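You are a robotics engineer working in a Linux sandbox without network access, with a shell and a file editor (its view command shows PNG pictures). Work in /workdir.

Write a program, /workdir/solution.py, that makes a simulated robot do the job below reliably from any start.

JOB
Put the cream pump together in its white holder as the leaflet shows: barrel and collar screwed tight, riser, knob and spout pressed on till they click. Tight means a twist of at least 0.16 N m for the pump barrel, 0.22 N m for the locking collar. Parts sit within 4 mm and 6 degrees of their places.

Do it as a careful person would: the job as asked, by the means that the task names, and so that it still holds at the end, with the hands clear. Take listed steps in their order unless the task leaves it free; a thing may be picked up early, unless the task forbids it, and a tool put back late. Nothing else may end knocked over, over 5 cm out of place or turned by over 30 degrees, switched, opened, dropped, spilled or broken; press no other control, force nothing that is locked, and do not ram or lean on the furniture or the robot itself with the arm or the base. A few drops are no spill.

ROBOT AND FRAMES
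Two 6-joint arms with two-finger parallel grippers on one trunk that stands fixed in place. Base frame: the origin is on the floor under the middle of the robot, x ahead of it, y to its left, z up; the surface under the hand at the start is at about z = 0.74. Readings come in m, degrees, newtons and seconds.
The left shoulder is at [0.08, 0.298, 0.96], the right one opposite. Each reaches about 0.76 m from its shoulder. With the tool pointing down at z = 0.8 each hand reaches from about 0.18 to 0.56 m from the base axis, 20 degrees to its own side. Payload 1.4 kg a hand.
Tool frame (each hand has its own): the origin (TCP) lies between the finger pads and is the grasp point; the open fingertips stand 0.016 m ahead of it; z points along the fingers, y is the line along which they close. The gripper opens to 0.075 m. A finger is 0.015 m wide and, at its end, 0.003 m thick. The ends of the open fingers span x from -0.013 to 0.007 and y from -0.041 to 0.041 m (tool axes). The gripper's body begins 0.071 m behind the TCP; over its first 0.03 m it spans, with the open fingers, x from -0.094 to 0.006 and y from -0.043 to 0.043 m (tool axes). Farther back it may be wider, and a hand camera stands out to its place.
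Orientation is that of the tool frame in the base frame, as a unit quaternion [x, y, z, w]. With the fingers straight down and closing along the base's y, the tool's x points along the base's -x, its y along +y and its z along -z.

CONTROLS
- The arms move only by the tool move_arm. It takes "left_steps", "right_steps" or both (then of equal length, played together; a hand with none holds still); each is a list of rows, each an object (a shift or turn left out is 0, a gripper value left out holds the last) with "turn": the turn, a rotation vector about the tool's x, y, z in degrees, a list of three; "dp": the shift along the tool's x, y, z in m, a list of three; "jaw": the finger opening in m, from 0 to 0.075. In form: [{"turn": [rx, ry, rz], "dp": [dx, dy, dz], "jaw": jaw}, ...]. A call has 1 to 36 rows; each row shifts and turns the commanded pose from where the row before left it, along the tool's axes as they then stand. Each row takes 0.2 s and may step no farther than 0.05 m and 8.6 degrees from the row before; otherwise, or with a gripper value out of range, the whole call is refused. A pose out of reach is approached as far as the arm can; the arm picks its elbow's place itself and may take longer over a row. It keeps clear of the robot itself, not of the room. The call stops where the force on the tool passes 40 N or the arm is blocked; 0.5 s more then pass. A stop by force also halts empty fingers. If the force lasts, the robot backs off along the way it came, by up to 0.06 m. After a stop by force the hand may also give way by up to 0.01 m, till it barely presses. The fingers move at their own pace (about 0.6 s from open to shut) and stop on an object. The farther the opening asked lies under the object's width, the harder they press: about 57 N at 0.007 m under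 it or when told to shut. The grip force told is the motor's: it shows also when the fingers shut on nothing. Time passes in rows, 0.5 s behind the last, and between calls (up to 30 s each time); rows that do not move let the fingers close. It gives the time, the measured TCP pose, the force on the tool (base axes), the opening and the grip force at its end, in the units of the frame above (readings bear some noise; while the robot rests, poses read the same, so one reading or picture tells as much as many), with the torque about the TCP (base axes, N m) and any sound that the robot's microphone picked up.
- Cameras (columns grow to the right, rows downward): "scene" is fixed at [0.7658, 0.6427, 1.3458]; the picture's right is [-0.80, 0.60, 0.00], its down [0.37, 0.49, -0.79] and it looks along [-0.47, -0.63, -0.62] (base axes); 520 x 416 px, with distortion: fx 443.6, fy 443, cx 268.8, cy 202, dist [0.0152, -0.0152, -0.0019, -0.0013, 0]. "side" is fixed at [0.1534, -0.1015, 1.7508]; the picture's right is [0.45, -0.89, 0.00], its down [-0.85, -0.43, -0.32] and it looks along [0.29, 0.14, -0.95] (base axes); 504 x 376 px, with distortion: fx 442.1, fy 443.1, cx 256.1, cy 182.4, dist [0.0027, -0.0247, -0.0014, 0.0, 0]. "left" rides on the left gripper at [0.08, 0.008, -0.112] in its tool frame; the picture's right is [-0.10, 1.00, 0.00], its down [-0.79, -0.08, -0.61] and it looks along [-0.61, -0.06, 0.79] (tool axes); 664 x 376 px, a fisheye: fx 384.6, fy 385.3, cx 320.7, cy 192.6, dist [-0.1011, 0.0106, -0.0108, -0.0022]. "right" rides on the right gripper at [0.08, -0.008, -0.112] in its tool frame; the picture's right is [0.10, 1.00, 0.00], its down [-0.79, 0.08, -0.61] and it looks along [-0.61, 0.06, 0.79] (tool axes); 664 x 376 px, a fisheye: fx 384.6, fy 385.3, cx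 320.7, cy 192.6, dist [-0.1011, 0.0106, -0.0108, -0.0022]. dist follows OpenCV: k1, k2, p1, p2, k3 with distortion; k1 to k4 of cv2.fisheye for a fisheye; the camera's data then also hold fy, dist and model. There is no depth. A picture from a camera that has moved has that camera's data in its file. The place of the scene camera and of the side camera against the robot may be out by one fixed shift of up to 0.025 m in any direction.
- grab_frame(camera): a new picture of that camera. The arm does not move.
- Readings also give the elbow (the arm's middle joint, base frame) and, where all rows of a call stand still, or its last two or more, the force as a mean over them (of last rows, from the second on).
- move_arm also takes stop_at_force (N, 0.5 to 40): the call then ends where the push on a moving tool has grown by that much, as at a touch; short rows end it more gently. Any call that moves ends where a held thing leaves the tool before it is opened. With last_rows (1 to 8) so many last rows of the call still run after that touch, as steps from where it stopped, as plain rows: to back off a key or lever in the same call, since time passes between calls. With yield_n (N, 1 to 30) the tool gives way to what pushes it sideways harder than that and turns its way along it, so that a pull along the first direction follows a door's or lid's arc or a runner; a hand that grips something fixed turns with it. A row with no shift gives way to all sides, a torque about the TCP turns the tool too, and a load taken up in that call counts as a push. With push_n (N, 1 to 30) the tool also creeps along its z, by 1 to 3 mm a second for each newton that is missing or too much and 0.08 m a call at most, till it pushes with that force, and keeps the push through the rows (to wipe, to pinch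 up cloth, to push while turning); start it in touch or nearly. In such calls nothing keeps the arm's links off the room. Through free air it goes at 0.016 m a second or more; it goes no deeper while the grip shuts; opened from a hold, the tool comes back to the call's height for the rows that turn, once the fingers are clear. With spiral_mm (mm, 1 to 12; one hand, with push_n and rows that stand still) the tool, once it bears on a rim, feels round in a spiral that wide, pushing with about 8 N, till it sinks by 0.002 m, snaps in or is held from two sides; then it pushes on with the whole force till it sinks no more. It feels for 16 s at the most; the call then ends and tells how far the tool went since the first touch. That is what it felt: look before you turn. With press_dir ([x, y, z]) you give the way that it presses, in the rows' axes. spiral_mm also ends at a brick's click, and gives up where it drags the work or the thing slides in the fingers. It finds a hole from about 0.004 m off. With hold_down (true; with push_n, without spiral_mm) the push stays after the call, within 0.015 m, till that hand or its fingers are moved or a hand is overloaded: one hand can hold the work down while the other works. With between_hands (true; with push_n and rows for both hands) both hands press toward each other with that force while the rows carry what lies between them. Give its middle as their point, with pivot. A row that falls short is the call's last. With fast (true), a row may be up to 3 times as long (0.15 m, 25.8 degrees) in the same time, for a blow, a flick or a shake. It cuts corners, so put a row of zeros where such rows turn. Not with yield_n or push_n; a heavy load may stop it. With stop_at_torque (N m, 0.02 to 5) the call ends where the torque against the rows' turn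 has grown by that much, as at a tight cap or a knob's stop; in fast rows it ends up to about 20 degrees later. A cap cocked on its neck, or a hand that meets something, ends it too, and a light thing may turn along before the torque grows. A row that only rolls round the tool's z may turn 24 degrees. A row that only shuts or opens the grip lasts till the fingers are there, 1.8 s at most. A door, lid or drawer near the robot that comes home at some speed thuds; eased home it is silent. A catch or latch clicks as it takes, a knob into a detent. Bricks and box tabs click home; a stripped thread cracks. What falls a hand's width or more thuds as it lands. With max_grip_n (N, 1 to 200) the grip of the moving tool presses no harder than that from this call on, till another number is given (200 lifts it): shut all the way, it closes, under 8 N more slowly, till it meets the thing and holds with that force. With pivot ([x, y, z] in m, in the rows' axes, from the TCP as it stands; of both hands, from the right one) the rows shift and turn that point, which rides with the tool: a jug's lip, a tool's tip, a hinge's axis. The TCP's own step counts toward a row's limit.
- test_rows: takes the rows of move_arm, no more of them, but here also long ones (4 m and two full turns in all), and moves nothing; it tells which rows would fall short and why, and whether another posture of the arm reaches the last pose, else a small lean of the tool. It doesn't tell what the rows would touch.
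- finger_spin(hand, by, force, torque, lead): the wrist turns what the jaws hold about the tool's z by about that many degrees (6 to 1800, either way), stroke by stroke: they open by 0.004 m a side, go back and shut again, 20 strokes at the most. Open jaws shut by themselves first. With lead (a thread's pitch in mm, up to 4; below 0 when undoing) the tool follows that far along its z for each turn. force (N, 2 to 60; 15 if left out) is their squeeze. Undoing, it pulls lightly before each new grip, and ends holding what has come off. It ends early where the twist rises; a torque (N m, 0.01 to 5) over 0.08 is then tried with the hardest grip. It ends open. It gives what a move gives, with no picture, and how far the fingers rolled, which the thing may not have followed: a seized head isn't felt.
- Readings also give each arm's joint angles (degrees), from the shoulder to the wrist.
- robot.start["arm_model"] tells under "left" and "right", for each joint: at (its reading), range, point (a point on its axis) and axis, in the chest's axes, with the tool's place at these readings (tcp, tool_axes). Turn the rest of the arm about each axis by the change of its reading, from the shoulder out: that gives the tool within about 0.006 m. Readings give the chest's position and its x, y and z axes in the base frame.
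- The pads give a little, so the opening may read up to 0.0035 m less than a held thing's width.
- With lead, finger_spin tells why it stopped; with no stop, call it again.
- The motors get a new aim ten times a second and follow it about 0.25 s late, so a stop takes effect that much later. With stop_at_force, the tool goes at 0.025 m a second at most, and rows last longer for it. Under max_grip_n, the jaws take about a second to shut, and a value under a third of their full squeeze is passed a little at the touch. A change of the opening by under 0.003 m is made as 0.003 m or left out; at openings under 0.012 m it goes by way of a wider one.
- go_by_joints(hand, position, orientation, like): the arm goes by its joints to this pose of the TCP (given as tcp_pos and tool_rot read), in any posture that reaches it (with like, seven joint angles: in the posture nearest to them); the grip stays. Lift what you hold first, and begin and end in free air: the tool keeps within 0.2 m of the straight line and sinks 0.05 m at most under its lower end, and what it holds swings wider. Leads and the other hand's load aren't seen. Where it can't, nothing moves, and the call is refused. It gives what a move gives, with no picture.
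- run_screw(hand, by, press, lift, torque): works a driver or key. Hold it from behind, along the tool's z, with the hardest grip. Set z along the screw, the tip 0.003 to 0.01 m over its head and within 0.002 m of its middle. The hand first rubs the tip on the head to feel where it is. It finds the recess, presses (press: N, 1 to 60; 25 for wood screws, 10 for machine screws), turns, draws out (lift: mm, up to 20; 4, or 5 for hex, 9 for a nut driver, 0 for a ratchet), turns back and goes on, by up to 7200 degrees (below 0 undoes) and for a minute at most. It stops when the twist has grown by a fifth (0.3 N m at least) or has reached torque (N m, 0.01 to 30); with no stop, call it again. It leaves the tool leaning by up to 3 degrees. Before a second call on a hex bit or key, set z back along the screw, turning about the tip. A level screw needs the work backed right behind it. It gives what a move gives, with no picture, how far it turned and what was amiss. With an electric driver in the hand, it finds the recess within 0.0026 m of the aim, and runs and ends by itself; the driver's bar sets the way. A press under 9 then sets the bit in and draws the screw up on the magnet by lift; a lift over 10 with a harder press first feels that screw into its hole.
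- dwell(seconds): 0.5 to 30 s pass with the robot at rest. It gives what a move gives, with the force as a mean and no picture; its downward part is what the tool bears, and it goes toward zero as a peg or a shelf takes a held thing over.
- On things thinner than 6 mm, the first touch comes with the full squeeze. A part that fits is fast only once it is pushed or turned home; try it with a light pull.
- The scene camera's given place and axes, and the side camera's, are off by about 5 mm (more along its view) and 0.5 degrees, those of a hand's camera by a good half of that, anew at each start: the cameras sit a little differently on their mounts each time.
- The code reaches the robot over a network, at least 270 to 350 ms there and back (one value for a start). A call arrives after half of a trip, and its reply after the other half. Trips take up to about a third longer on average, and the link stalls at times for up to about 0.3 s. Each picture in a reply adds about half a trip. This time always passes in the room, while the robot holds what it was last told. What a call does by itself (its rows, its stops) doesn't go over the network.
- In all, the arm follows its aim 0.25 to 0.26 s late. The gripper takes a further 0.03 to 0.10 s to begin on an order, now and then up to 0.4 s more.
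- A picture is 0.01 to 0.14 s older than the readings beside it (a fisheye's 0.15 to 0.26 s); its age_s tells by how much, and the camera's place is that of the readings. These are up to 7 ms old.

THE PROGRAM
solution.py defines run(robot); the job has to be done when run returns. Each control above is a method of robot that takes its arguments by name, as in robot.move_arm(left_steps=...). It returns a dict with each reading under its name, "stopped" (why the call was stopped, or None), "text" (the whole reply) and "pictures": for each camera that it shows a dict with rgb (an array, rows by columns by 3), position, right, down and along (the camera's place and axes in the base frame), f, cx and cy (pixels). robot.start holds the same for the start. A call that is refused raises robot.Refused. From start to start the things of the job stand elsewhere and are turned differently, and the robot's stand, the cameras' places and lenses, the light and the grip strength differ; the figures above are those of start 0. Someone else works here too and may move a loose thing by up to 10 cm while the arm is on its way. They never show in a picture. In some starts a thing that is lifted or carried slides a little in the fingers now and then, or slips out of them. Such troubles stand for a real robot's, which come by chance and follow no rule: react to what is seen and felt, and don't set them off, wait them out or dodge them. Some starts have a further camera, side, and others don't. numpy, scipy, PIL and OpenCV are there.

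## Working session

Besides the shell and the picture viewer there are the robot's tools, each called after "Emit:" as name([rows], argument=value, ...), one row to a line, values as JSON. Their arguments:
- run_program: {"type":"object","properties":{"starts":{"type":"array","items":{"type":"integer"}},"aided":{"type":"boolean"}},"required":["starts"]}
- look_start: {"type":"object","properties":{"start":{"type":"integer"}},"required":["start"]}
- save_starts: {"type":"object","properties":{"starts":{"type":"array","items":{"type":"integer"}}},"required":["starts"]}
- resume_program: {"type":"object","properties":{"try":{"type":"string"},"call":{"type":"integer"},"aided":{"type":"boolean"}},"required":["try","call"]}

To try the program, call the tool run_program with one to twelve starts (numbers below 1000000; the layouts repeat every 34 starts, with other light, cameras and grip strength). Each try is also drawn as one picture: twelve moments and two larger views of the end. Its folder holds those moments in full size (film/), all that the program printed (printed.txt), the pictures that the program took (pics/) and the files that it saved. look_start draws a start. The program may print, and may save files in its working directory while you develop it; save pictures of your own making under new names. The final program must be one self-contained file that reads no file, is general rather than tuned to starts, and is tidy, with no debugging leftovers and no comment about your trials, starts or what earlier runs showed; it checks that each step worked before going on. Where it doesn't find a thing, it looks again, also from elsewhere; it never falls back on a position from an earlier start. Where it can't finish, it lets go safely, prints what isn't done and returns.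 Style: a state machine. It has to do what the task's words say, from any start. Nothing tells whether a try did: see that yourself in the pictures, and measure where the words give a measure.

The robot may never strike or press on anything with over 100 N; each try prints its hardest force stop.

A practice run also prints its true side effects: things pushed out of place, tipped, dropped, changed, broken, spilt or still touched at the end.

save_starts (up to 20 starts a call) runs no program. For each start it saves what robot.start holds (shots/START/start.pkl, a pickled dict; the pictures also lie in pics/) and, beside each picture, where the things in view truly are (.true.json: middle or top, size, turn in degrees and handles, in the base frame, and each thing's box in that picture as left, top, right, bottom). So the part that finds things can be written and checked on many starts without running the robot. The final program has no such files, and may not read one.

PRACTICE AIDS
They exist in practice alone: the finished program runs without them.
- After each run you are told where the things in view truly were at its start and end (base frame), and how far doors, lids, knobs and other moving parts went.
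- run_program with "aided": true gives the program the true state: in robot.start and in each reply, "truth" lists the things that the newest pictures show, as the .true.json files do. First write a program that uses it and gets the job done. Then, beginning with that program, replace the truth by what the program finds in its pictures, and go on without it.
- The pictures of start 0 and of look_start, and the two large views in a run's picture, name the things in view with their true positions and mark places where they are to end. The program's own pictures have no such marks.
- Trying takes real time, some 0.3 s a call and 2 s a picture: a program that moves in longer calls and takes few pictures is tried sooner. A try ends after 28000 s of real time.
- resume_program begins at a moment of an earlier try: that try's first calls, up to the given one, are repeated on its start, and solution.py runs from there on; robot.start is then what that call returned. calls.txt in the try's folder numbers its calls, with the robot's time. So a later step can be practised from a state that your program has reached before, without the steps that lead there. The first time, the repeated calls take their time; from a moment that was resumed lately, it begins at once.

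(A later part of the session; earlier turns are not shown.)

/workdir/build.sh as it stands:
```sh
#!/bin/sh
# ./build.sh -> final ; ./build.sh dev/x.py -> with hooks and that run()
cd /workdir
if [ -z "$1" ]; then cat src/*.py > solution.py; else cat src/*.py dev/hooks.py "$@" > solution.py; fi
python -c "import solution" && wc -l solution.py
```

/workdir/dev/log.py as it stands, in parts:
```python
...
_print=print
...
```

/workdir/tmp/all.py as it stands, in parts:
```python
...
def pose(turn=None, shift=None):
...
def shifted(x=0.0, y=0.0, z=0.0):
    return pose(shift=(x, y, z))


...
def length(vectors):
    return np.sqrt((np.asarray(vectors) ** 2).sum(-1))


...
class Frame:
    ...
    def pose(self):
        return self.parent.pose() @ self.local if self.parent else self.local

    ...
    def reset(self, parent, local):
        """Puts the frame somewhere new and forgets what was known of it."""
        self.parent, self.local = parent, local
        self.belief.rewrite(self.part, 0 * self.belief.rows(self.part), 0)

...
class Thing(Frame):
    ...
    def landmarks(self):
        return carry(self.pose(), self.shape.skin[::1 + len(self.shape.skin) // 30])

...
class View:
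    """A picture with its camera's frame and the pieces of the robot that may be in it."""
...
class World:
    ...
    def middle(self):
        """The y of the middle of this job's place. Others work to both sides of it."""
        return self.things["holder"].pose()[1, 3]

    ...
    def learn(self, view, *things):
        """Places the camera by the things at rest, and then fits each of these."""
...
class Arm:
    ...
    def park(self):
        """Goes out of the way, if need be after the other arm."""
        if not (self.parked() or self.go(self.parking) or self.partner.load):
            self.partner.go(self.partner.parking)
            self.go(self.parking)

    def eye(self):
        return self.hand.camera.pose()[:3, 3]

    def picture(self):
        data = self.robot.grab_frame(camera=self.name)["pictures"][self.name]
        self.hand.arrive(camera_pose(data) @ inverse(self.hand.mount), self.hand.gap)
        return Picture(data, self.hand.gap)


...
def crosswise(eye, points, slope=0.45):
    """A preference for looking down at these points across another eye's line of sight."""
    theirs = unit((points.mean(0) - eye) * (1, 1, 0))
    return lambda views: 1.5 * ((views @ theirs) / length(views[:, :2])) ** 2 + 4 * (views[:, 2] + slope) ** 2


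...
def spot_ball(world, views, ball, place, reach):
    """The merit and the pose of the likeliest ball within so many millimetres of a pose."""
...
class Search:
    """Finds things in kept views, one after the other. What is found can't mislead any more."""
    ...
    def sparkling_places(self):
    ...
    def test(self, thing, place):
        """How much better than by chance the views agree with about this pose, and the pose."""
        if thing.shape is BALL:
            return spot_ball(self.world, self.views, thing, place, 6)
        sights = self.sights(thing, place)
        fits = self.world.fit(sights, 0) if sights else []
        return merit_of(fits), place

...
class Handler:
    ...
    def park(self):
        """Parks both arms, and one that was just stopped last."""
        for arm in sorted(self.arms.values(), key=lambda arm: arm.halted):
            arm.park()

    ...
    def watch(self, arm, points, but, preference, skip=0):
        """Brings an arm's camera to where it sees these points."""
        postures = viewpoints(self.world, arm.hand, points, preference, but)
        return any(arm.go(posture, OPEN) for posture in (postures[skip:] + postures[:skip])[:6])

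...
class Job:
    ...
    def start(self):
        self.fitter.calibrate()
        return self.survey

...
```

View /workdir/tmp/a.png

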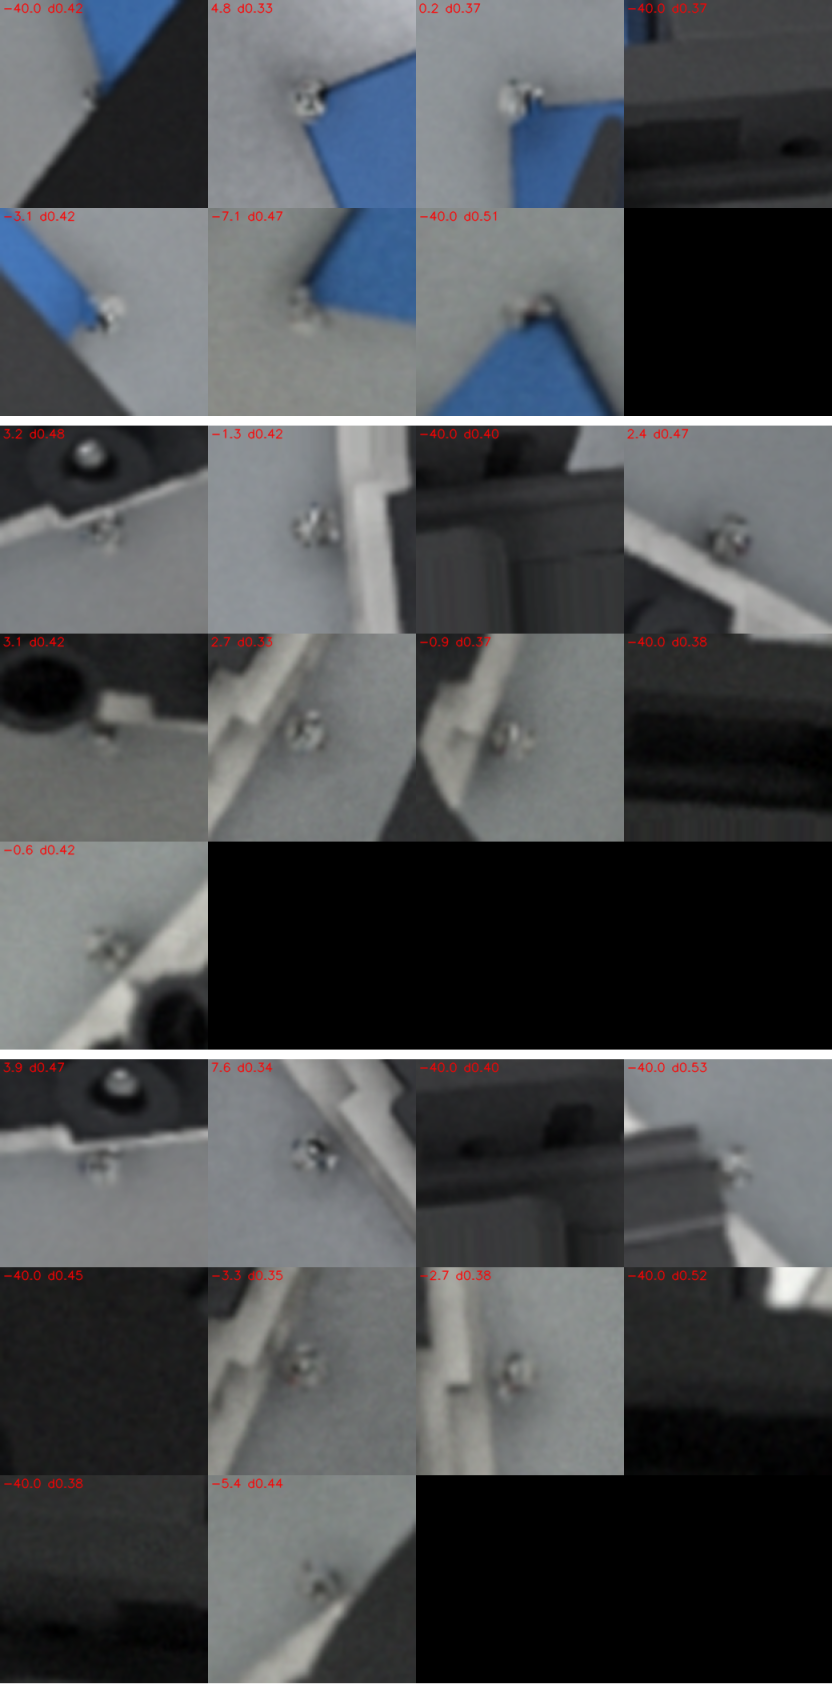

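```bash
cd /workdir && cat dev/rs2.py; cat dev/lib.py | head -30; ls -d runs/0[56]*_start* | wc -l; ls runs | cut -c1-3 | uniq -c | tr '\n' ' '; cat src/55_grasp.py | sed -n '/def viewpoints/,$p'; grep -n "def viewpoints" -A42 src/*.py | head -70; du -sh runs
```

```text
"rs2.py RUN.. : replay first surveys; tell where the result differs from the run's, and low merits"
from snap import *
import re,time
def one(run):
    L=loadlog(run); C={e[1]:e for e in L if e[0]=='call'}
    call=[e for e in L if e[0]=='snap' and e[2]=='survey'][0][1]; nxt=[e for e in L if e[0]=='snap' and e[2]=='plan'][0][1]
    class Robot:
        Refused=KeyError; n=call
        def nxt(s,kind):
            s.n+=1
            if C[s.n][2]!=kind: raise StopIteration
            return C[s.n][4]
        def move_arm(s,**k): return {**s.nxt('move_arm'),'text':''}
        def grab_frame(s,camera):
            r=s.nxt('grab_frame'); return {'pictures':{camera:{**r['pictures'][camera],'rgb':picture_at(L,s.n).rgb}}}
    job=thaw(L,call,'survey',Robot()); old=thaw(L,nxt,'plan'); low.clear(); t0=time.time()
    try: job.survey()
    except StopIteration: print(run,'diverged')
    bad=[(n,t.known and (t.centre()*1e3).round(),(old.things[n].centre()*1e3).round()) for n,t in job.things.items() if not t.known or length(t.centre()-old.things[n].centre())>0.008]
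    print(run,'%.0fs'%(time.time()-t0),low,bad,flush=True)
low=[]; _b=Search.best_place
def bp(s,t,h):
    r=_b(s,t,h)
    if r[0]<2.5 and t.shape is not BALL: low.append("%s %.1f"%(t.name,r[0]))
    return r
Search.best_place=bp
for r in sys.argv[1:]: one(r)
import glob,sys,pickle,time,os
sys.path.insert(0,'/workdir'); sys.path.insert(0,'/workdir/dev')
os.environ.setdefault('OMP_NUM_THREADS','1'); os.environ.setdefault('OPENBLAS_NUM_THREADS','1')
open('/workdir/tmp/all.py','w').write(''.join(open(_f).read() for _f in sorted(glob.glob('/workdir/src/*.py')))); exec(compile(open('/workdir/tmp/all.py').read(),'/workdir/tmp/all.py','exec'))
from util import grid,crop
from truth import load
np.set_printoptions(precision=3,suppress=True,linewidth=170)
def start_of(s): return pickle.load(open(f'/workdir/shots/{s%34}/start.pkl','rb'))
def arrive(W,e):
    "feed a log entry's readings to the hands; returns hand, picture"
    for n,h in W.hands.items():
        if n==e['cam']: tool=camera_pose(e['pic'])@inverse(h.mount)
        else: tool=pose(Rotation.from_quat(e['r'][n+'_tool_rot']).as_matrix(),e['r'][n+'_tcp_pos'])
        h.arrive(tool,e['r'][n+'_finger_gap'])
    h=W.hands[e['cam']]; return h,Picture(e['pic'],h.gap)
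def zoom(picture,centre,size,n=400,pieces=(),screens=None,up=None,gamma=1):
    "pinhole crop round a camera-frame point with outlines of (shape, relative) drawn"
    D=length(centre); z=centre/D; x=unit(np.cross(z,up)) if up is not None else unit(np.cross(EY,z)); R=np.c_[x,np.cross(z,x),z]; f=n*D/size
    X,Y=np.meshgrid(np.arange(n)-n/2,np.arange(n)-n/2); u=picture.project(np.stack([X/f,Y/f,np.ones_like(X)],-1)@R.T).astype(np.float32)
    im=cv2.remap(picture.rgb,u[...,0],u[...,1],cv2.INTER_CUBIC)
    if gamma!=1: im=(255*(im/255.)**gamma).astype(np.uint8)
    for sh,rel in pieces:
        o=seen_outline(picture,sh,rel,[s for s in (screens or []) if not (s[0] is sh and np.allclose(s[1],rel,atol=2e-2))])
        P=carry(rel,o.points)@R
        for p,out in zip(P[:,:2]/P[:,2:]*f+n/2,o.outer): cv2.circle(im,tuple(np.clip(p*16,-9999,99999).round().astype(int)),14,(0,255,0) if out else (255,0,255),-1,cv2.LINE_AA,4)
    return im
TN={'valve body':'body','pump barrel':'barrel','riser tube':'riser','return spring':'spring','pump plunger':'plunger','cover plate':'cover','locking collar':'collar','pump knob':'knob','pump spout':'spout'}
def named(truth):
    out={}
    for t in truth:
116
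      1 003       2 004       2 005       1 006       1 007       1 008       1 009       1 010       1 011       1 012       1 013       1 014       1 015       1 016       1 017       1 018       1 019       1 020       1 021       1 022       1 023       1 024       1 025       1 026       1 027       1 028       1 029      12 030       6 031      12 032      10 033      12 034      12 035       1 036      12 037       1 038       1 039       1 040      12 041       1 042       1 043       1 044       1 045       1 046       1 047       1 048       1 049       1 050      12 051      12 052       4 053      10 054      12 055       1 056      10 057      10 058      10 059       1 060       1 061      10 062      10 063       1 064       1 065      10 066       1 rep def viewpoints(world, hand, points, preference, but=(), gap=OPEN):
    """Postures from which a hand's camera sees these points, the best first. `preference` gives
    the cost of looking along each of several directions."""
    centre, reaches = points.mean(0), (0.16, 0.19, 0.23, 0.3)
    cameras, views = (np.concatenate([array] * len(reaches)) for array in camera_rosette())
    distances = np.repeat(reaches, len(views) // len(reaches))
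    cameras[:, :3, 3] = centre - views * distances[:, None]
    postures = hand.kinematics.solve(cameras @ inverse(hand.camera.local))
    leeway = hand.leeway(postures)
    cameras, views, distances, postures, leeway = (array[leeway > 4 * DEG] for array in
                                                   (cameras, views, distances, postures, leeway))
    local = (points - cameras[:, None, :3, 3]) @ cameras[:, :3, :3]
    own = [(shape, inverse(hand.camera.pose()) @ place) for shape, place in hand.pieces(gap=gap)[1:4]]
    hidden = ~hand.lens.shows(hand.lens.project(local), 20) | hidden_by(own, np.zeros(3), local)
    cost = (preference(views) + distances / 0.1 + np.exp(-leeway / (8 * DEG))
            + 0.15 * abs(postures - hand.posture()).max(1)
            + 6 * np.exp(-hand.spacing(postures, world.other(hand)) / 0.02))
    order, chosen = np.argsort(cost + 4 * hidden.mean(1)), {}
    other, terrain = world.other(hand).pieces(), world.terrain()
    other_arm, screens = Terrain(other), other + world.pieces(but)
    for group in np.array_split(order, 1 + len(order) // 1000):
        if len(chosen) < 60:
            group = group[other_arm.room(hand, postures[group], gap) > 18 * MM]
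            for index in group[terrain.room(hand, postures[group], gap) > 8 * MM]:
                eye = cameras[index, :3, 3]
                if tuple(eye) not in chosen and len(chosen) < 60:
                    unseen = hidden[index] | hidden_by(screens, eye, points)
                    chosen[tuple(eye)] = cost[index] + 4 * unseen.mean(), index
    return [postures[index] for _, index in sorted(chosen.values())]


src/55_grasp.py:126:def viewpoints(world, hand, points, preference, but=(), gap=OPEN):
src/55_grasp.py-127-    """Postures from which a hand's camera sees these points, the best first. `preference` gives
src/55_grasp.py-128-    the cost of looking along each of several directions."""
src/55_grasp.py-129-    centre, reaches = points.mean(0), (0.16, 0.19, 0.23, 0.3)
src/55_grasp.py-130-    cameras, views = (np.concatenate([array] * len(reaches)) for array in camera_rosette())
src/55_grasp.py-131-    distances = np.repeat(reaches, len(views) // len(reaches))
src/55_grasp.py-132-    cameras[:, :3, 3] = centre - views * distances[:, None]
src/55_grasp.py-133-    postures = hand.kinematics.solve(cameras @ inverse(hand.camera.local))
src/55_grasp.py-134-    leeway = hand.leeway(postures)
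src/55_grasp.py-135-    cameras, views, distances, postures, leeway = (array[leeway > 4 * DEG] for array in
src/55_grasp.py-136-                                                   (cameras, views, distances, postures, leeway))
src/55_grasp.py-137-    local = (points - cameras[:, None, :3, 3]) @ cameras[:, :3, :3]
src/55_grasp.py-138-    own = [(shape, inverse(hand.camera.pose()) @ place) for shape, place in hand.pieces(gap=gap)[1:4]]
src/55_grasp.py-139-    hidden = ~hand.lens.shows(hand.lens.project(local), 20) | hidden_by(own, np.zeros(3), local)
src/55_grasp.py-140-    cost = (preference(views) + distances / 0.1 + np.exp(-leeway / (8 * DEG))
src/55_grasp.py-141-            + 0.15 * abs(postures - hand.posture()).max(1)
src/55_grasp.py-142-            + 6 * np.exp(-hand.spacing(postures, world.other(hand)) / 0.02))
src/55_grasp.py-143-    order, chosen = np.argsort(cost + 4 * hidden.mean(1)), {}
src/55_grasp.py-144-    other, terrain = world.other(hand).pieces(), world.terrain()
src/55_grasp.py-145-    other_arm, screens = Terrain(other), other + world.pieces(but)
src/55_grasp.py-146-    for group in np.array_split(order, 1 + len(order) // 1000):
src/55_grasp.py-147-        if len(chosen) < 60:
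src/55_grasp.py-148-            group = group[other_arm.room(hand, postures[group], gap) > 18 * MM]
src/55_grasp.py-149-            for index in group[terrain.room(hand, postures[group], gap) > 8 * MM]:
src/55_grasp.py-150-                eye = cameras[index, :3, 3]
src/55_grasp.py-151-                if tuple(eye) not in chosen and len(chosen) < 60:
src/55_grasp.py-152-                    unseen = hidden[index] | hidden_by(screens, eye, points)
src/55_grasp.py-153-                    chosen[tuple(eye)] = cost[index] + 4 * unseen.mean(), index
src/55_grasp.py-154-    return [postures[index] for _, index in sorted(chosen.values())]
src/55_grasp.py-155-
src/55_grasp.py-156-
15G	runs
```

```bash
cd /workdir && sed -n '/class Thing/,/^class View/p' src/30_belief.py; cat src/40_world.py
```

```text
class Thing(Frame):
    def __init__(self, belief, name, shape):
        super().__init__(belief, None, np.eye(4), np.zeros(6))
        self.name, self.shape, self.known, self.missed_at = name, shape, False, []

    def lose(self):
        """It isn't where it was believed to be."""
        self.missed_at.append(self.pose())
        self.reset(None, self.pose())
        self.known = False

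    def centre(self):
        return carry(self.pose(), self.shape.centre)

    def landmarks(self):
        return carry(self.pose(), self.shape.skin[::1 + len(self.shape.skin) // 30])

    def doubt(self, turn, shift):
        """Allows for a move about the thing's centre (degrees and millimetres, base axes)."""
        self.loosen(spread(turn, shift), shifted(*self.centre()))

    def straighten(self):
        """Turns the axes of a round thing about its own z so that x is level."""
        place = self.pose()
        if self.shape is BALL:
            self.move_axes(about(BALL.centre, pose(place[:3, :3].T)))
        elif self.shape in SYMMETRIC:
            self.move_axes(turned(EZ, np.arctan2(-place[2, 0], place[2, 1])))

    def lookalikes(self):
        """Moves, in its own axes, after which much of its outline would still fit: a held thing
        may have slid down between the pads, and a loose one may lie end for end."""
        if self.held() and self.shape is not BALL:
            across = self.parent.pose()[:3, 1]
            down = unit(across * across[2] - EZ) @ self.pose()[:3, :3]
            return [shifted(*down * slide * MM) for slide in range(5, 31, 5)]
        if self.parent or self.shape in (BALL, SPRING):
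            return []
        if self.shape not in SYMMETRIC:
            return [about(self.shape.centre, turned(EZ, np.pi))]
        pivots = [self.shape.centre]
        if not stands_round(self.shape, self.pose()):
            pivots.append(EZ * self.shape.solids[0].height / 2)
        return [about(pivot, turned(EX, np.pi)) for pivot in pivots]

    def held(self):
        return isinstance(self.parent, Hand)

    def height_doubt(self):
        return np.sqrt(np.diag(self.belief.covariance)[self.part][5])

    def wobble(self):
        """A small move that may have come about unseen."""
        if self.held():
            return self.unseen_move(spread((0.5, 1.5, 0.5), (0.7, 0.1, 0.7)), self.parent.pose())
        deviations = spread((0.3, 0.3, 1), (1, 1, 0.3)) * (self.shape is not HOLDER)
        return self.unseen_move(deviations, shifted(*self.centre()))


# The arm: swing about the upright, shoulder, elbow, wrist pitch, wrist yaw and roll.
SHOULDER_OUT, UPPER_ARM, FOREARM, WRIST = 0.02, 0.264, np.hypot(0.06, 0.245), 0.0741
AXES = (2, 1, 1, 1, 0, 2)
ELBOW_BEND = np.arctan2(0.06, 0.245)
TOOL = np.array([0.044, 0, 0.1663])
LOWEST = np.array([-148, -88, 14, -85, -85, -118]) * DEG
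HIGHEST = np.array([148, 118, 175, 85, 85, 118]) * DEG
STIFFNESS = np.array([6, 6, 8, 1.2, 0.4, 0.2]) / DEG       # N m per radian


class Kinematics:
    def __init__(self, base):
        self.base = base

    def links(self, joints):
        """A frame on the axis of each joint, turned with it, and last the tool's."""
        shifts = [0, EX * SHOULDER_OUT, EZ * UPPER_ARM, (-0.06, 0, 0.245), EZ * WRIST, 0]
        frames = [self.base]
        for axis, shift, angle in zip(AXES, shifts, np.moveaxis(joints, -1, 0)):
            step, i, j = np.tile(np.eye(4), angle.shape + (1, 1)), (axis + 1) % 3, (axis + 2) % 3
            step[..., i, i] = step[..., j, j] = np.cos(angle)
            step[..., j, i], step[..., i, j], step[..., :3, 3] = np.sin(angle), -np.sin(angle), shift
            frames.append(frames[-1] @ step)
        return frames[1:] + [frames[-1] @ pose(shift=TOOL)]

    def forward(self, joints):
        return self.links(joints)[-1]

    def rates(self, joints):
        """The tool's twist for a turn of each joint."""
        *frames, tool = self.links(joints)
        frames = inverse(tool) @ np.array(frames)
        axes = frames[range(6), :3, AXES]
        return np.c_[axes, np.cross(frames[:, :3, 3], axes)].T

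    def solve(self, tools, too_far=np.nan):
        """Joint angles for one tool pose or an array of them. `too_far` stands for the elbow's bend
        where there is none."""
        tools = inverse(self.base) @ tools
        turn = tools[..., :3, :3]
        x, y, z = np.moveaxis(tools[..., :3, 3] - turn @ TOOL, -1, 0)
        swung = np.arctan2(y, x)
        cos, sin = np.cos(swung)[..., None], np.sin(swung)[..., None]
        outward = cos * turn[..., 0, :] + sin * turn[..., 1, :]
        sideways = cos * turn[..., 1, :] - sin * turn[..., 0, :]
        pitch = np.arctan2(outward[..., 2], turn[..., 2, 2]) % (2 * np.pi)
        out = np.hypot(x, y) - SHOULDER_OUT - WRIST * np.sin(pitch)
        up = z - WRIST * np.cos(pitch)
        bend = (out ** 2 + up ** 2 - UPPER_ARM ** 2 - FOREARM ** 2) / (2 * UPPER_ARM * FOREARM)
        bend = np.where(abs(bend) < 1, np.arccos(np.clip(bend, -1, 1)), too_far)
        shoulder = np.arctan2(out, up) - np.arctan2(FOREARM * np.sin(bend),
                                                    UPPER_ARM + FOREARM * np.cos(bend))
        elbow = bend + ELBOW_BEND
        return np.stack([swung, shoulder, elbow, pitch - shoulder - elbow,
                         -np.arcsin(np.clip(sideways[..., 2], -1, 1)),
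                         np.arctan2(sideways[..., 0], sideways[..., 1])], -1)


SHAPES = {"holder": HOLDER, "left board": BOARD, "right board": BOARD, "leaflet": LEAFLET,
          "body": BODY, "first ball": BALL, "second ball": BALL, "barrel": BARREL, "riser": RISER,
          "spring": SPRING, "plunger": PLUNGER, "cover": COVER, "collar": COLLAR, "knob": KNOB,
          "spout": SPOUT}
FITTINGS = {"left board": LEFT_RESTS, "right board": RIGHT_RESTS, "holder": SCREWS}
GOOD_FIT = 0.42     # the share of an outline that lies on edges
WORKPLACE = 0.51    # how far the parts may lie to either side of the holder
TABLE_EDGE = 0.24   # how far the table goes on from the holder toward the robot


class View:
    """A picture with its camera's frame and the pieces of the robot that may be in it."""

    def __init__(self, world, hand, picture):
        self.hand, self.camera, self.picture = hand, hand.camera, picture
        back = inverse(hand.camera.pose())
        pieces = hand.pieces()[1:4] + world.other(hand).pieces()
        self.robot = [(shape, back @ place) for shape, place in pieces]

    def keep(self):
        """Gives the view a frame of its own, so that it stays of use when the hand moves on."""
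        self.camera = Frame(self.hand.belief, self.camera, np.eye(4), np.zeros(6))
        self.camera.attach(None)
        return self

    def wobble(self):
        if self.camera is self.hand.camera:
            return self.hand.wobble()
        return self.camera.unseen_move(spread(0.2, 1), self.camera.pose())

    def shows(self, thing):
        points = carry(seen(self.camera, thing), thing.shape.skin[::7])
        return (self.picture.shows(self.picture.project(points)) & (length(points) < 0.45)).mean() > 0.1


class World:
    def __init__(self, start):
        self.belief = Belief()
        self.hands = {name: Hand(self.belief, name, start) for name in ("left", "right")}
        self.things = {name: Thing(self.belief, name, shape) for name, shape in SHAPES.items()}
        self.clicked = False        # since the part in hand was fetched

    def known(self):
        return [thing for thing in self.things.values() if thing.known]

    def loose(self):
        """The parts that aren't built in yet."""
        return [thing for thing in self.things.values() if thing.shape in GRIPS and thing.parent is None]

    def pieces(self, but=()):
        """The shapes of the robot's chest and of the known things, with their poses."""
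        things = [thing for thing in self.known() if thing not in but]
        return [(CHEST, np.eye(4)), *((thing.shape, thing.pose()) for thing in things),
                *((FITTINGS[thing.name], thing.pose()) for thing in things if thing.name in FITTINGS)]

    def other(self, hand):
        return self.hands["right" if hand.name == "left" else "left"]

    def middle(self):
        """The y of the middle of this job's place. Others work to both sides of it."""
        return self.things["holder"].pose()[1, 3]

    def ring_offset(self, thing):
        """For a ball in the ring, where it lies from the ring's middle. Otherwise None."""
        offset = thing.centre() - carry(self.things["left board"].pose(), np.r_[RING, 7] * MM)
        return offset * (1, 1, 0) if thing.shape is BALL and length(offset) < 0.013 else None

    def terrain(self, but=(), hand=None):
        """What is in the way: the things, the surroundings and perhaps one hand with its arm."""
        neighbours = [(NEIGHBOUR, shifted(y=self.middle() + side * (WORKPLACE + 0.21))) for side in (-1, 1)]
        return Terrain([(NECK, np.eye(4)), *neighbours, *self.pieces(but), *(hand.pieces() if hand else ())])

    def screens(self, view, but=()):
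        """All that may hide something in a view, in its camera's frame."""
        back, pieces = inverse(view.camera.pose()), self.pieces(but)
        if any(thing.shape is BODY and thing.held() for thing in but):
            pieces.append((POCKET, self.things["holder"].pose()))
        return [(shape, back @ place) for shape, place in pieces] + view.robot

    def fit(self, sights, wobble):
        """Fits things to views all together. Each sight is a view and a thing."""
        guesses = [(view.picture, thing.shape, seen(view.camera, thing), self.screens(view, [thing]))
                   for view, thing in sights]
        rows = np.vstack([self.belief.between(view.camera, thing)[1] for view, thing in sights])
        slack = block_diag(*(slack_of(*guess[1:3]) for guess in guesses))
        return fit_outlines(guesses, rows @ (self.belief.covariance + 6 * wobble) @ rows.T + slack)

    def match(self, sights, wobble):
        """Fits things to views, and learns from those that fit."""
        fits = self.fit(sights, wobble)
        good = [((view.camera, thing), fit, slack_of(thing.shape, fit.relative))
                for (view, thing), fit in zip(sights, fits) if fit.share > GOOD_FIT]
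        if good:
            pairs, good_fits, slacks = zip(*good)
            self.belief.observe(pairs, good_fits, block_diag(*slacks), wobble)
        return fits

    def learn(self, view, *things):
        """Places the camera by the things at rest, and then fits each of these."""
        resting = [thing for thing in self.known() if not thing.held() and thing not in things
                   and thing.shape is not LEAFLET and view.shows(thing)]
        anchors = [thing for thing in resting + list(things) if not thing.held() and thing.shape is not BALL]
        sights = [(view, thing) for thing in anchors]
        fits = dict(zip(anchors, self.match(sights, view.wobble()))) if sights else {}
        for thing in things:
            if thing not in fits or fits[thing].share < GOOD_FIT:
                in_other_hand = thing.held() and thing.parent is not view.hand
                wobble = thing.wobble() + (thing.parent.wobble() if in_other_hand else 0)
                fits[thing], = self.match([(view, thing)], wobble)
        return [fits[thing] for thing in things]

    def reconsider(self, thing, *views):
        """Puts a thing at a pose that may be taken for the believed one, if it fits clearly better."""
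        def merit(move):
            thing.move_axes(move)
            fits = self.fit([(view, thing) for view in views], 0)
            thing.move_axes(inverse(move))
            return merit_of(fits)

        moves = [np.eye(4), *thing.lookalikes()]
        merits = [merit(move) for move in moves]
        if max(merits) > max(merits[0] + 0.6, 1):
            thing.move_axes(moves[np.argmax(merits)])

    def match_fingers(self, hand, picture):
        """Learns from the fingers in the picture how the camera sits on the hand."""
        jaws = Shape("dark", finger(-1, picture.gap / MM) + finger(1, picture.gap / MM))
        relative, rows = self.belief.between(hand.camera, hand)
        slack = np.diag(spread(0.1, 0.15) ** 2)
        prior = 2 * rows @ self.belief.covariance @ rows.T + slack
        fit, = fit_outlines([(picture, jaws, relative, [(PALM, relative)])], prior)
        if fit.share > 0.4:
            self.belief.observe([(hand.camera, hand)], [fit], slack, 0)
        return fit
```

```bash
cd /workdir && cat dev/hooks.py; cat dev/x25.py | head -30; sed -n 60,100p dev/log.py; cat dev/r.sh; sed -n '/def choose_carry/,$p' src/68_plan.py
```

```text
# ---- dev hooks ----
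import pickle, time, traceback
LOG=[]; CALLS=[0]
def note(*a):
    LOG.append(('note',CALLS[0],' '.join(map(str,a))))
class Spy:
    def __init__(s,robot): s._r=robot; s.start=robot.start; s.Refused=robot.Refused; s.truth=robot.start.get('truth')
    def __getattr__(s,name):
        if name.startswith('_'): raise AttributeError(name)
        f=getattr(s._r,name)
        def g(**k):
            if CALLS[0]>1900: raise KeyboardInterrupt
            r=f(**k); CALLS[0]+=1
            if r.get('truth') is not None: s.truth=r['truth']; LOG.append(('truth',CALLS[0],r['truth']))
            rr={a:b for a,b in r.items() if a!='pictures'}
            if r.get('pictures'): rr['pictures']={c:{a:b for a,b in p.items() if a!='rgb'} for c,p in r['pictures'].items()}
            rr.pop('text',0); rr.pop('truth',0); LOG.append(('call',CALLS[0],name,k,rr))
            extra=[l for l in r['text'].splitlines() if not l.startswith(('left_','right_','chest','time_s','left joints','right joints'))]
            if name!='grab_frame' and (extra or r.get('stopped')): note('  >',name,r.get('stopped'),' | '.join(extra)[:300])
            return r
        return g
_match=World.match
def match_logged(self,sights,*a,**k):
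    before=[seen(v.camera,t) for v,t in sights]; fits=_match(self,sights,*a,**k)
    for (view,t),b,fit in zip(sights,before,fits): C=view.camera.pose(); LOG.append(('fit',view.picture.call,view.hand.name,t.name,b,fit.relative,fit.share,fit.expected,C,view.picture.gap,C@view.robot[0][1],seen(view.camera,t)))
    return fits
_pinit=Picture.__init__
def pinit(self,*a): _pinit(self,*a); self.call=CALLS[0]
Picture.__init__=pinit
World.match=match_logged
def save_log(): pickle.dump(LOG,open('log.pkl','wb'))
def snapshot(name,obj):
    pickle.dump(obj,open(f'snap_{name}.pkl','wb')); note('SNAP',name)
np.set_printoptions(precision=2,suppress=True,linewidth=200)
# experiment: let some parts fall on their way
DROP={}
_bring=Handler.bring
def bring_drop(self,arm,place):
    if not DROP:
        rng=DROP['rng']=np.random.default_rng(int(abs(self.things['holder'].centre()[0])*1e6))
        DROP['parts']={rng.choice(['first ball','second ball']),*rng.choice(['knob','collar','cover','body'],2,replace=False),*rng.choice(['barrel','riser','spring','plunger'],2,replace=False)}
    name=arm.load.name
    if name in DROP['parts']:
        DROP['parts'].remove(name); route=arm.route(arm.posture_for(arm.tool_for(place)))
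        if route:
            way=route[1]; k=DROP['rng'].integers(1,min(len(way),7)+1); arm.follow(way[:k])
            note('DROP',where(arm.load)); arm.jaws(arm.hand.gap+0.009); arm.jaws(SHUT)
    return _bring(self,arm,place)
Handler.bring=bring_drop
def arm_state(arm): return 'strain %s F %s gap %.1f'%((arm.strain()/MM).round(1),arm.force().round(),arm.hand.gap*1e3)
def seat_state(s,arm,step): return '%s %s'%(rel(s.seat_of(step),s.things[step.part].pose()),arm_state(arm))
for _n in ('align','offer','lower','feel','peck','screw','press','measure'):
    wrap(Fitter,_n,(lambda n:lambda s,arm,step,*a,**k:note('  >',n,seat_state(s,arm,step)) if n in ('feel','peck') else None)(_n),(lambda n:lambda r,s,arm,step,*a,**k:note('  <',n,r,seat_state(s,arm,step)))(_n))
wrap(Handler,'grip',None,lambda r,s,arm,thing,grasp:note('  < grip',arm_state(arm),'off',rel(inverse(grasp.tool),thing.local)))
wrap(Handler,'watch',None,lambda r,s,arm,*a,**k:note('  < watch',arm.name,r))
wrap(Arm,'torque_about',None,lambda r,arm,p:LOG.append(('torque',CALLS[0],r)))
RESUME=None
Hand.mishaps=(); World.clicked=False
def run(robot):
    robot=Spy(robot); faulthandler.enable(open('fault.txt','w'))
    try:
        if RESUME:
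            L=pickle.load(open(f'/workdir/runs/{RESUME[0]}/log.pkl','rb')); e=[e for e in L if e[0]=='snap' and e[1]==RESUME[1] and e[2]==RESUME[2]][0]
            job=thaw(e[3],robot); CALLS[0]=RESUME[1]; del L
            job.start=getattr(job,RESUME[2])
        else: job=Job(robot)
        job.PATIENCE=3; job.run()
    except BaseException: print(traceback.format_exc()[-900:])
    save_log(); save_notes()
#!/bin/sh
# dev/r.sh RUN CALL STATE [extra files] : resume build
cd /workdir; echo "RESUME=('$1',$2,'$3')" > tmp/resume.py; shift 3; ./build.sh dev/log.py tmp/resume.py "$@"
def choose_carry(world, step, seat):
    """The thing to pick up next for this step, and its way: the part, or what is in its way."""
    part = world.things[step.part]
    others = [thing for thing in world.loose() if thing.known and thing is not part]
    shunned = [world.things["holder"].centre(), part.centre()]
    for thing in others:
        if on_holder(world, thing) or boxed_in(world, thing):
            if way := Planner(world, thing).aside(shunned):
                return thing, way
    if world.ring_offset(part) is not None:     # the hold on it will be too shallow for work
        if way := Planner(world, part).aside(shunned[:1]):
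            return part, way
    direct = Planner(world, part).to_seat(step, seat)
    if direct.cost > 16:
        for thing in sorted(others, key=lambda thing: length(shunned - thing.centre()).min())[:4]:
            if Planner(world, part, [thing]).to_seat(step, seat).cost < direct.cost - 4:
                if way := Planner(world, thing).aside(shunned):
                    return thing, way
    if direct.cost == np.inf or any(on_holder(world, thing) for thing in others):
        part.lose()     # it may have been something else that was taken for it
        raise Setback(f"no way to bring the {step.part}")
    return part, direct
```

```bash
cd /workdir && cp -r src tmp/src_066 && cat > dev/x28.py <<'EOF'
# experiment: close looks at all ball candidates of the first survey
CANDS=[]
_bp=Search.best_place
def bp(s,t,h):
    if t.name=='first ball' and not CANDS:
        drift=shifted(*np.mean([c.view.camera.pose()[:2,3]-c.eye[:2] for c in s.charts],0))
        T=[(*s.test(t,drift@p),k) for k,p in enumerate(s.sparkling_places())]
        for m,p,k in sorted(T,key=lambda e:-e[0]):
            if all(length(p[:3,3]-q[:3,3])>0.012 for _,q,_ in CANDS): CANDS.append((m,p,k))
    return _bp(s,t,h)
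Search.best_place=bp
def plan(job):
    f=job.fitter; ball=job.things['first ball']; job.things['second ball'].known=False
    T=[np.array(t['middle']) for t in f.arms['left'].robot.start['truth'] if 'ball' in t['name']] if False else []
    out=[]
    for m,p,k in CANDS[:8]:
        arm=f.arms['left' if p[1,3]>job.world.middle() else 'right']; arm.partner.park(); ball.reset(None,p); ball.known=False; R=[]
        pts=ball.landmarks()
        for pref in (0,1):
            if f.watch(arm,pts,[ball],crosswise(arm.eye(),pts,0.7) if pref else lambda v:3*(1+v[:,2])):
                view=View(f.world,arm.hand,arm.picture()); f.world.learn(view)
                R.append('%.1f'%spot_ball(f.world,[view],ball,p,6)[0])
        out.append('%d,%d k%d %.1f>%s'%(p[0,3]*1e3,p[1,3]*1e3,k,m,'/'.join(R)))
    _print(' | '.join(out)); f.park()
Job.plan=plan
EOF
grep -n "def crosswise" -A10 src/*.py; ./build.sh dev/log.py dev/x28.py
```

```text
src/55_grasp.py:120:def crosswise(eye, points, slope=0.45):
src/55_grasp.py-121-    """A preference for looking down at these points across another eye's line of sight."""
src/55_grasp.py-122-    theirs = unit((points.mean(0) - eye) * (1, 1, 0))
src/55_grasp.py-123-    return lambda views: 1.5 * ((views @ theirs) / length(views[:, :2])) ** 2 + 4 * (views[:, 2] + slope) ** 2
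src/55_grasp.py-124-
src/55_grasp.py-125-
src/55_grasp.py-126-def viewpoints(world, hand, points, preference, but=(), gap=OPEN):
src/55_grasp.py-127-    """Postures from which a hand's camera sees these points, the best first. `preference` gives
src/55_grasp.py-128-    the cost of looking along each of several directions."""
src/55_grasp.py-129-    centre, reaches = points.mean(0), (0.16, 0.19, 0.23, 0.3)
src/55_grasp.py-130-    cameras, views = (np.concatenate([array] * len(reaches)) for array in camera_rosette())
3023 solution.py
```

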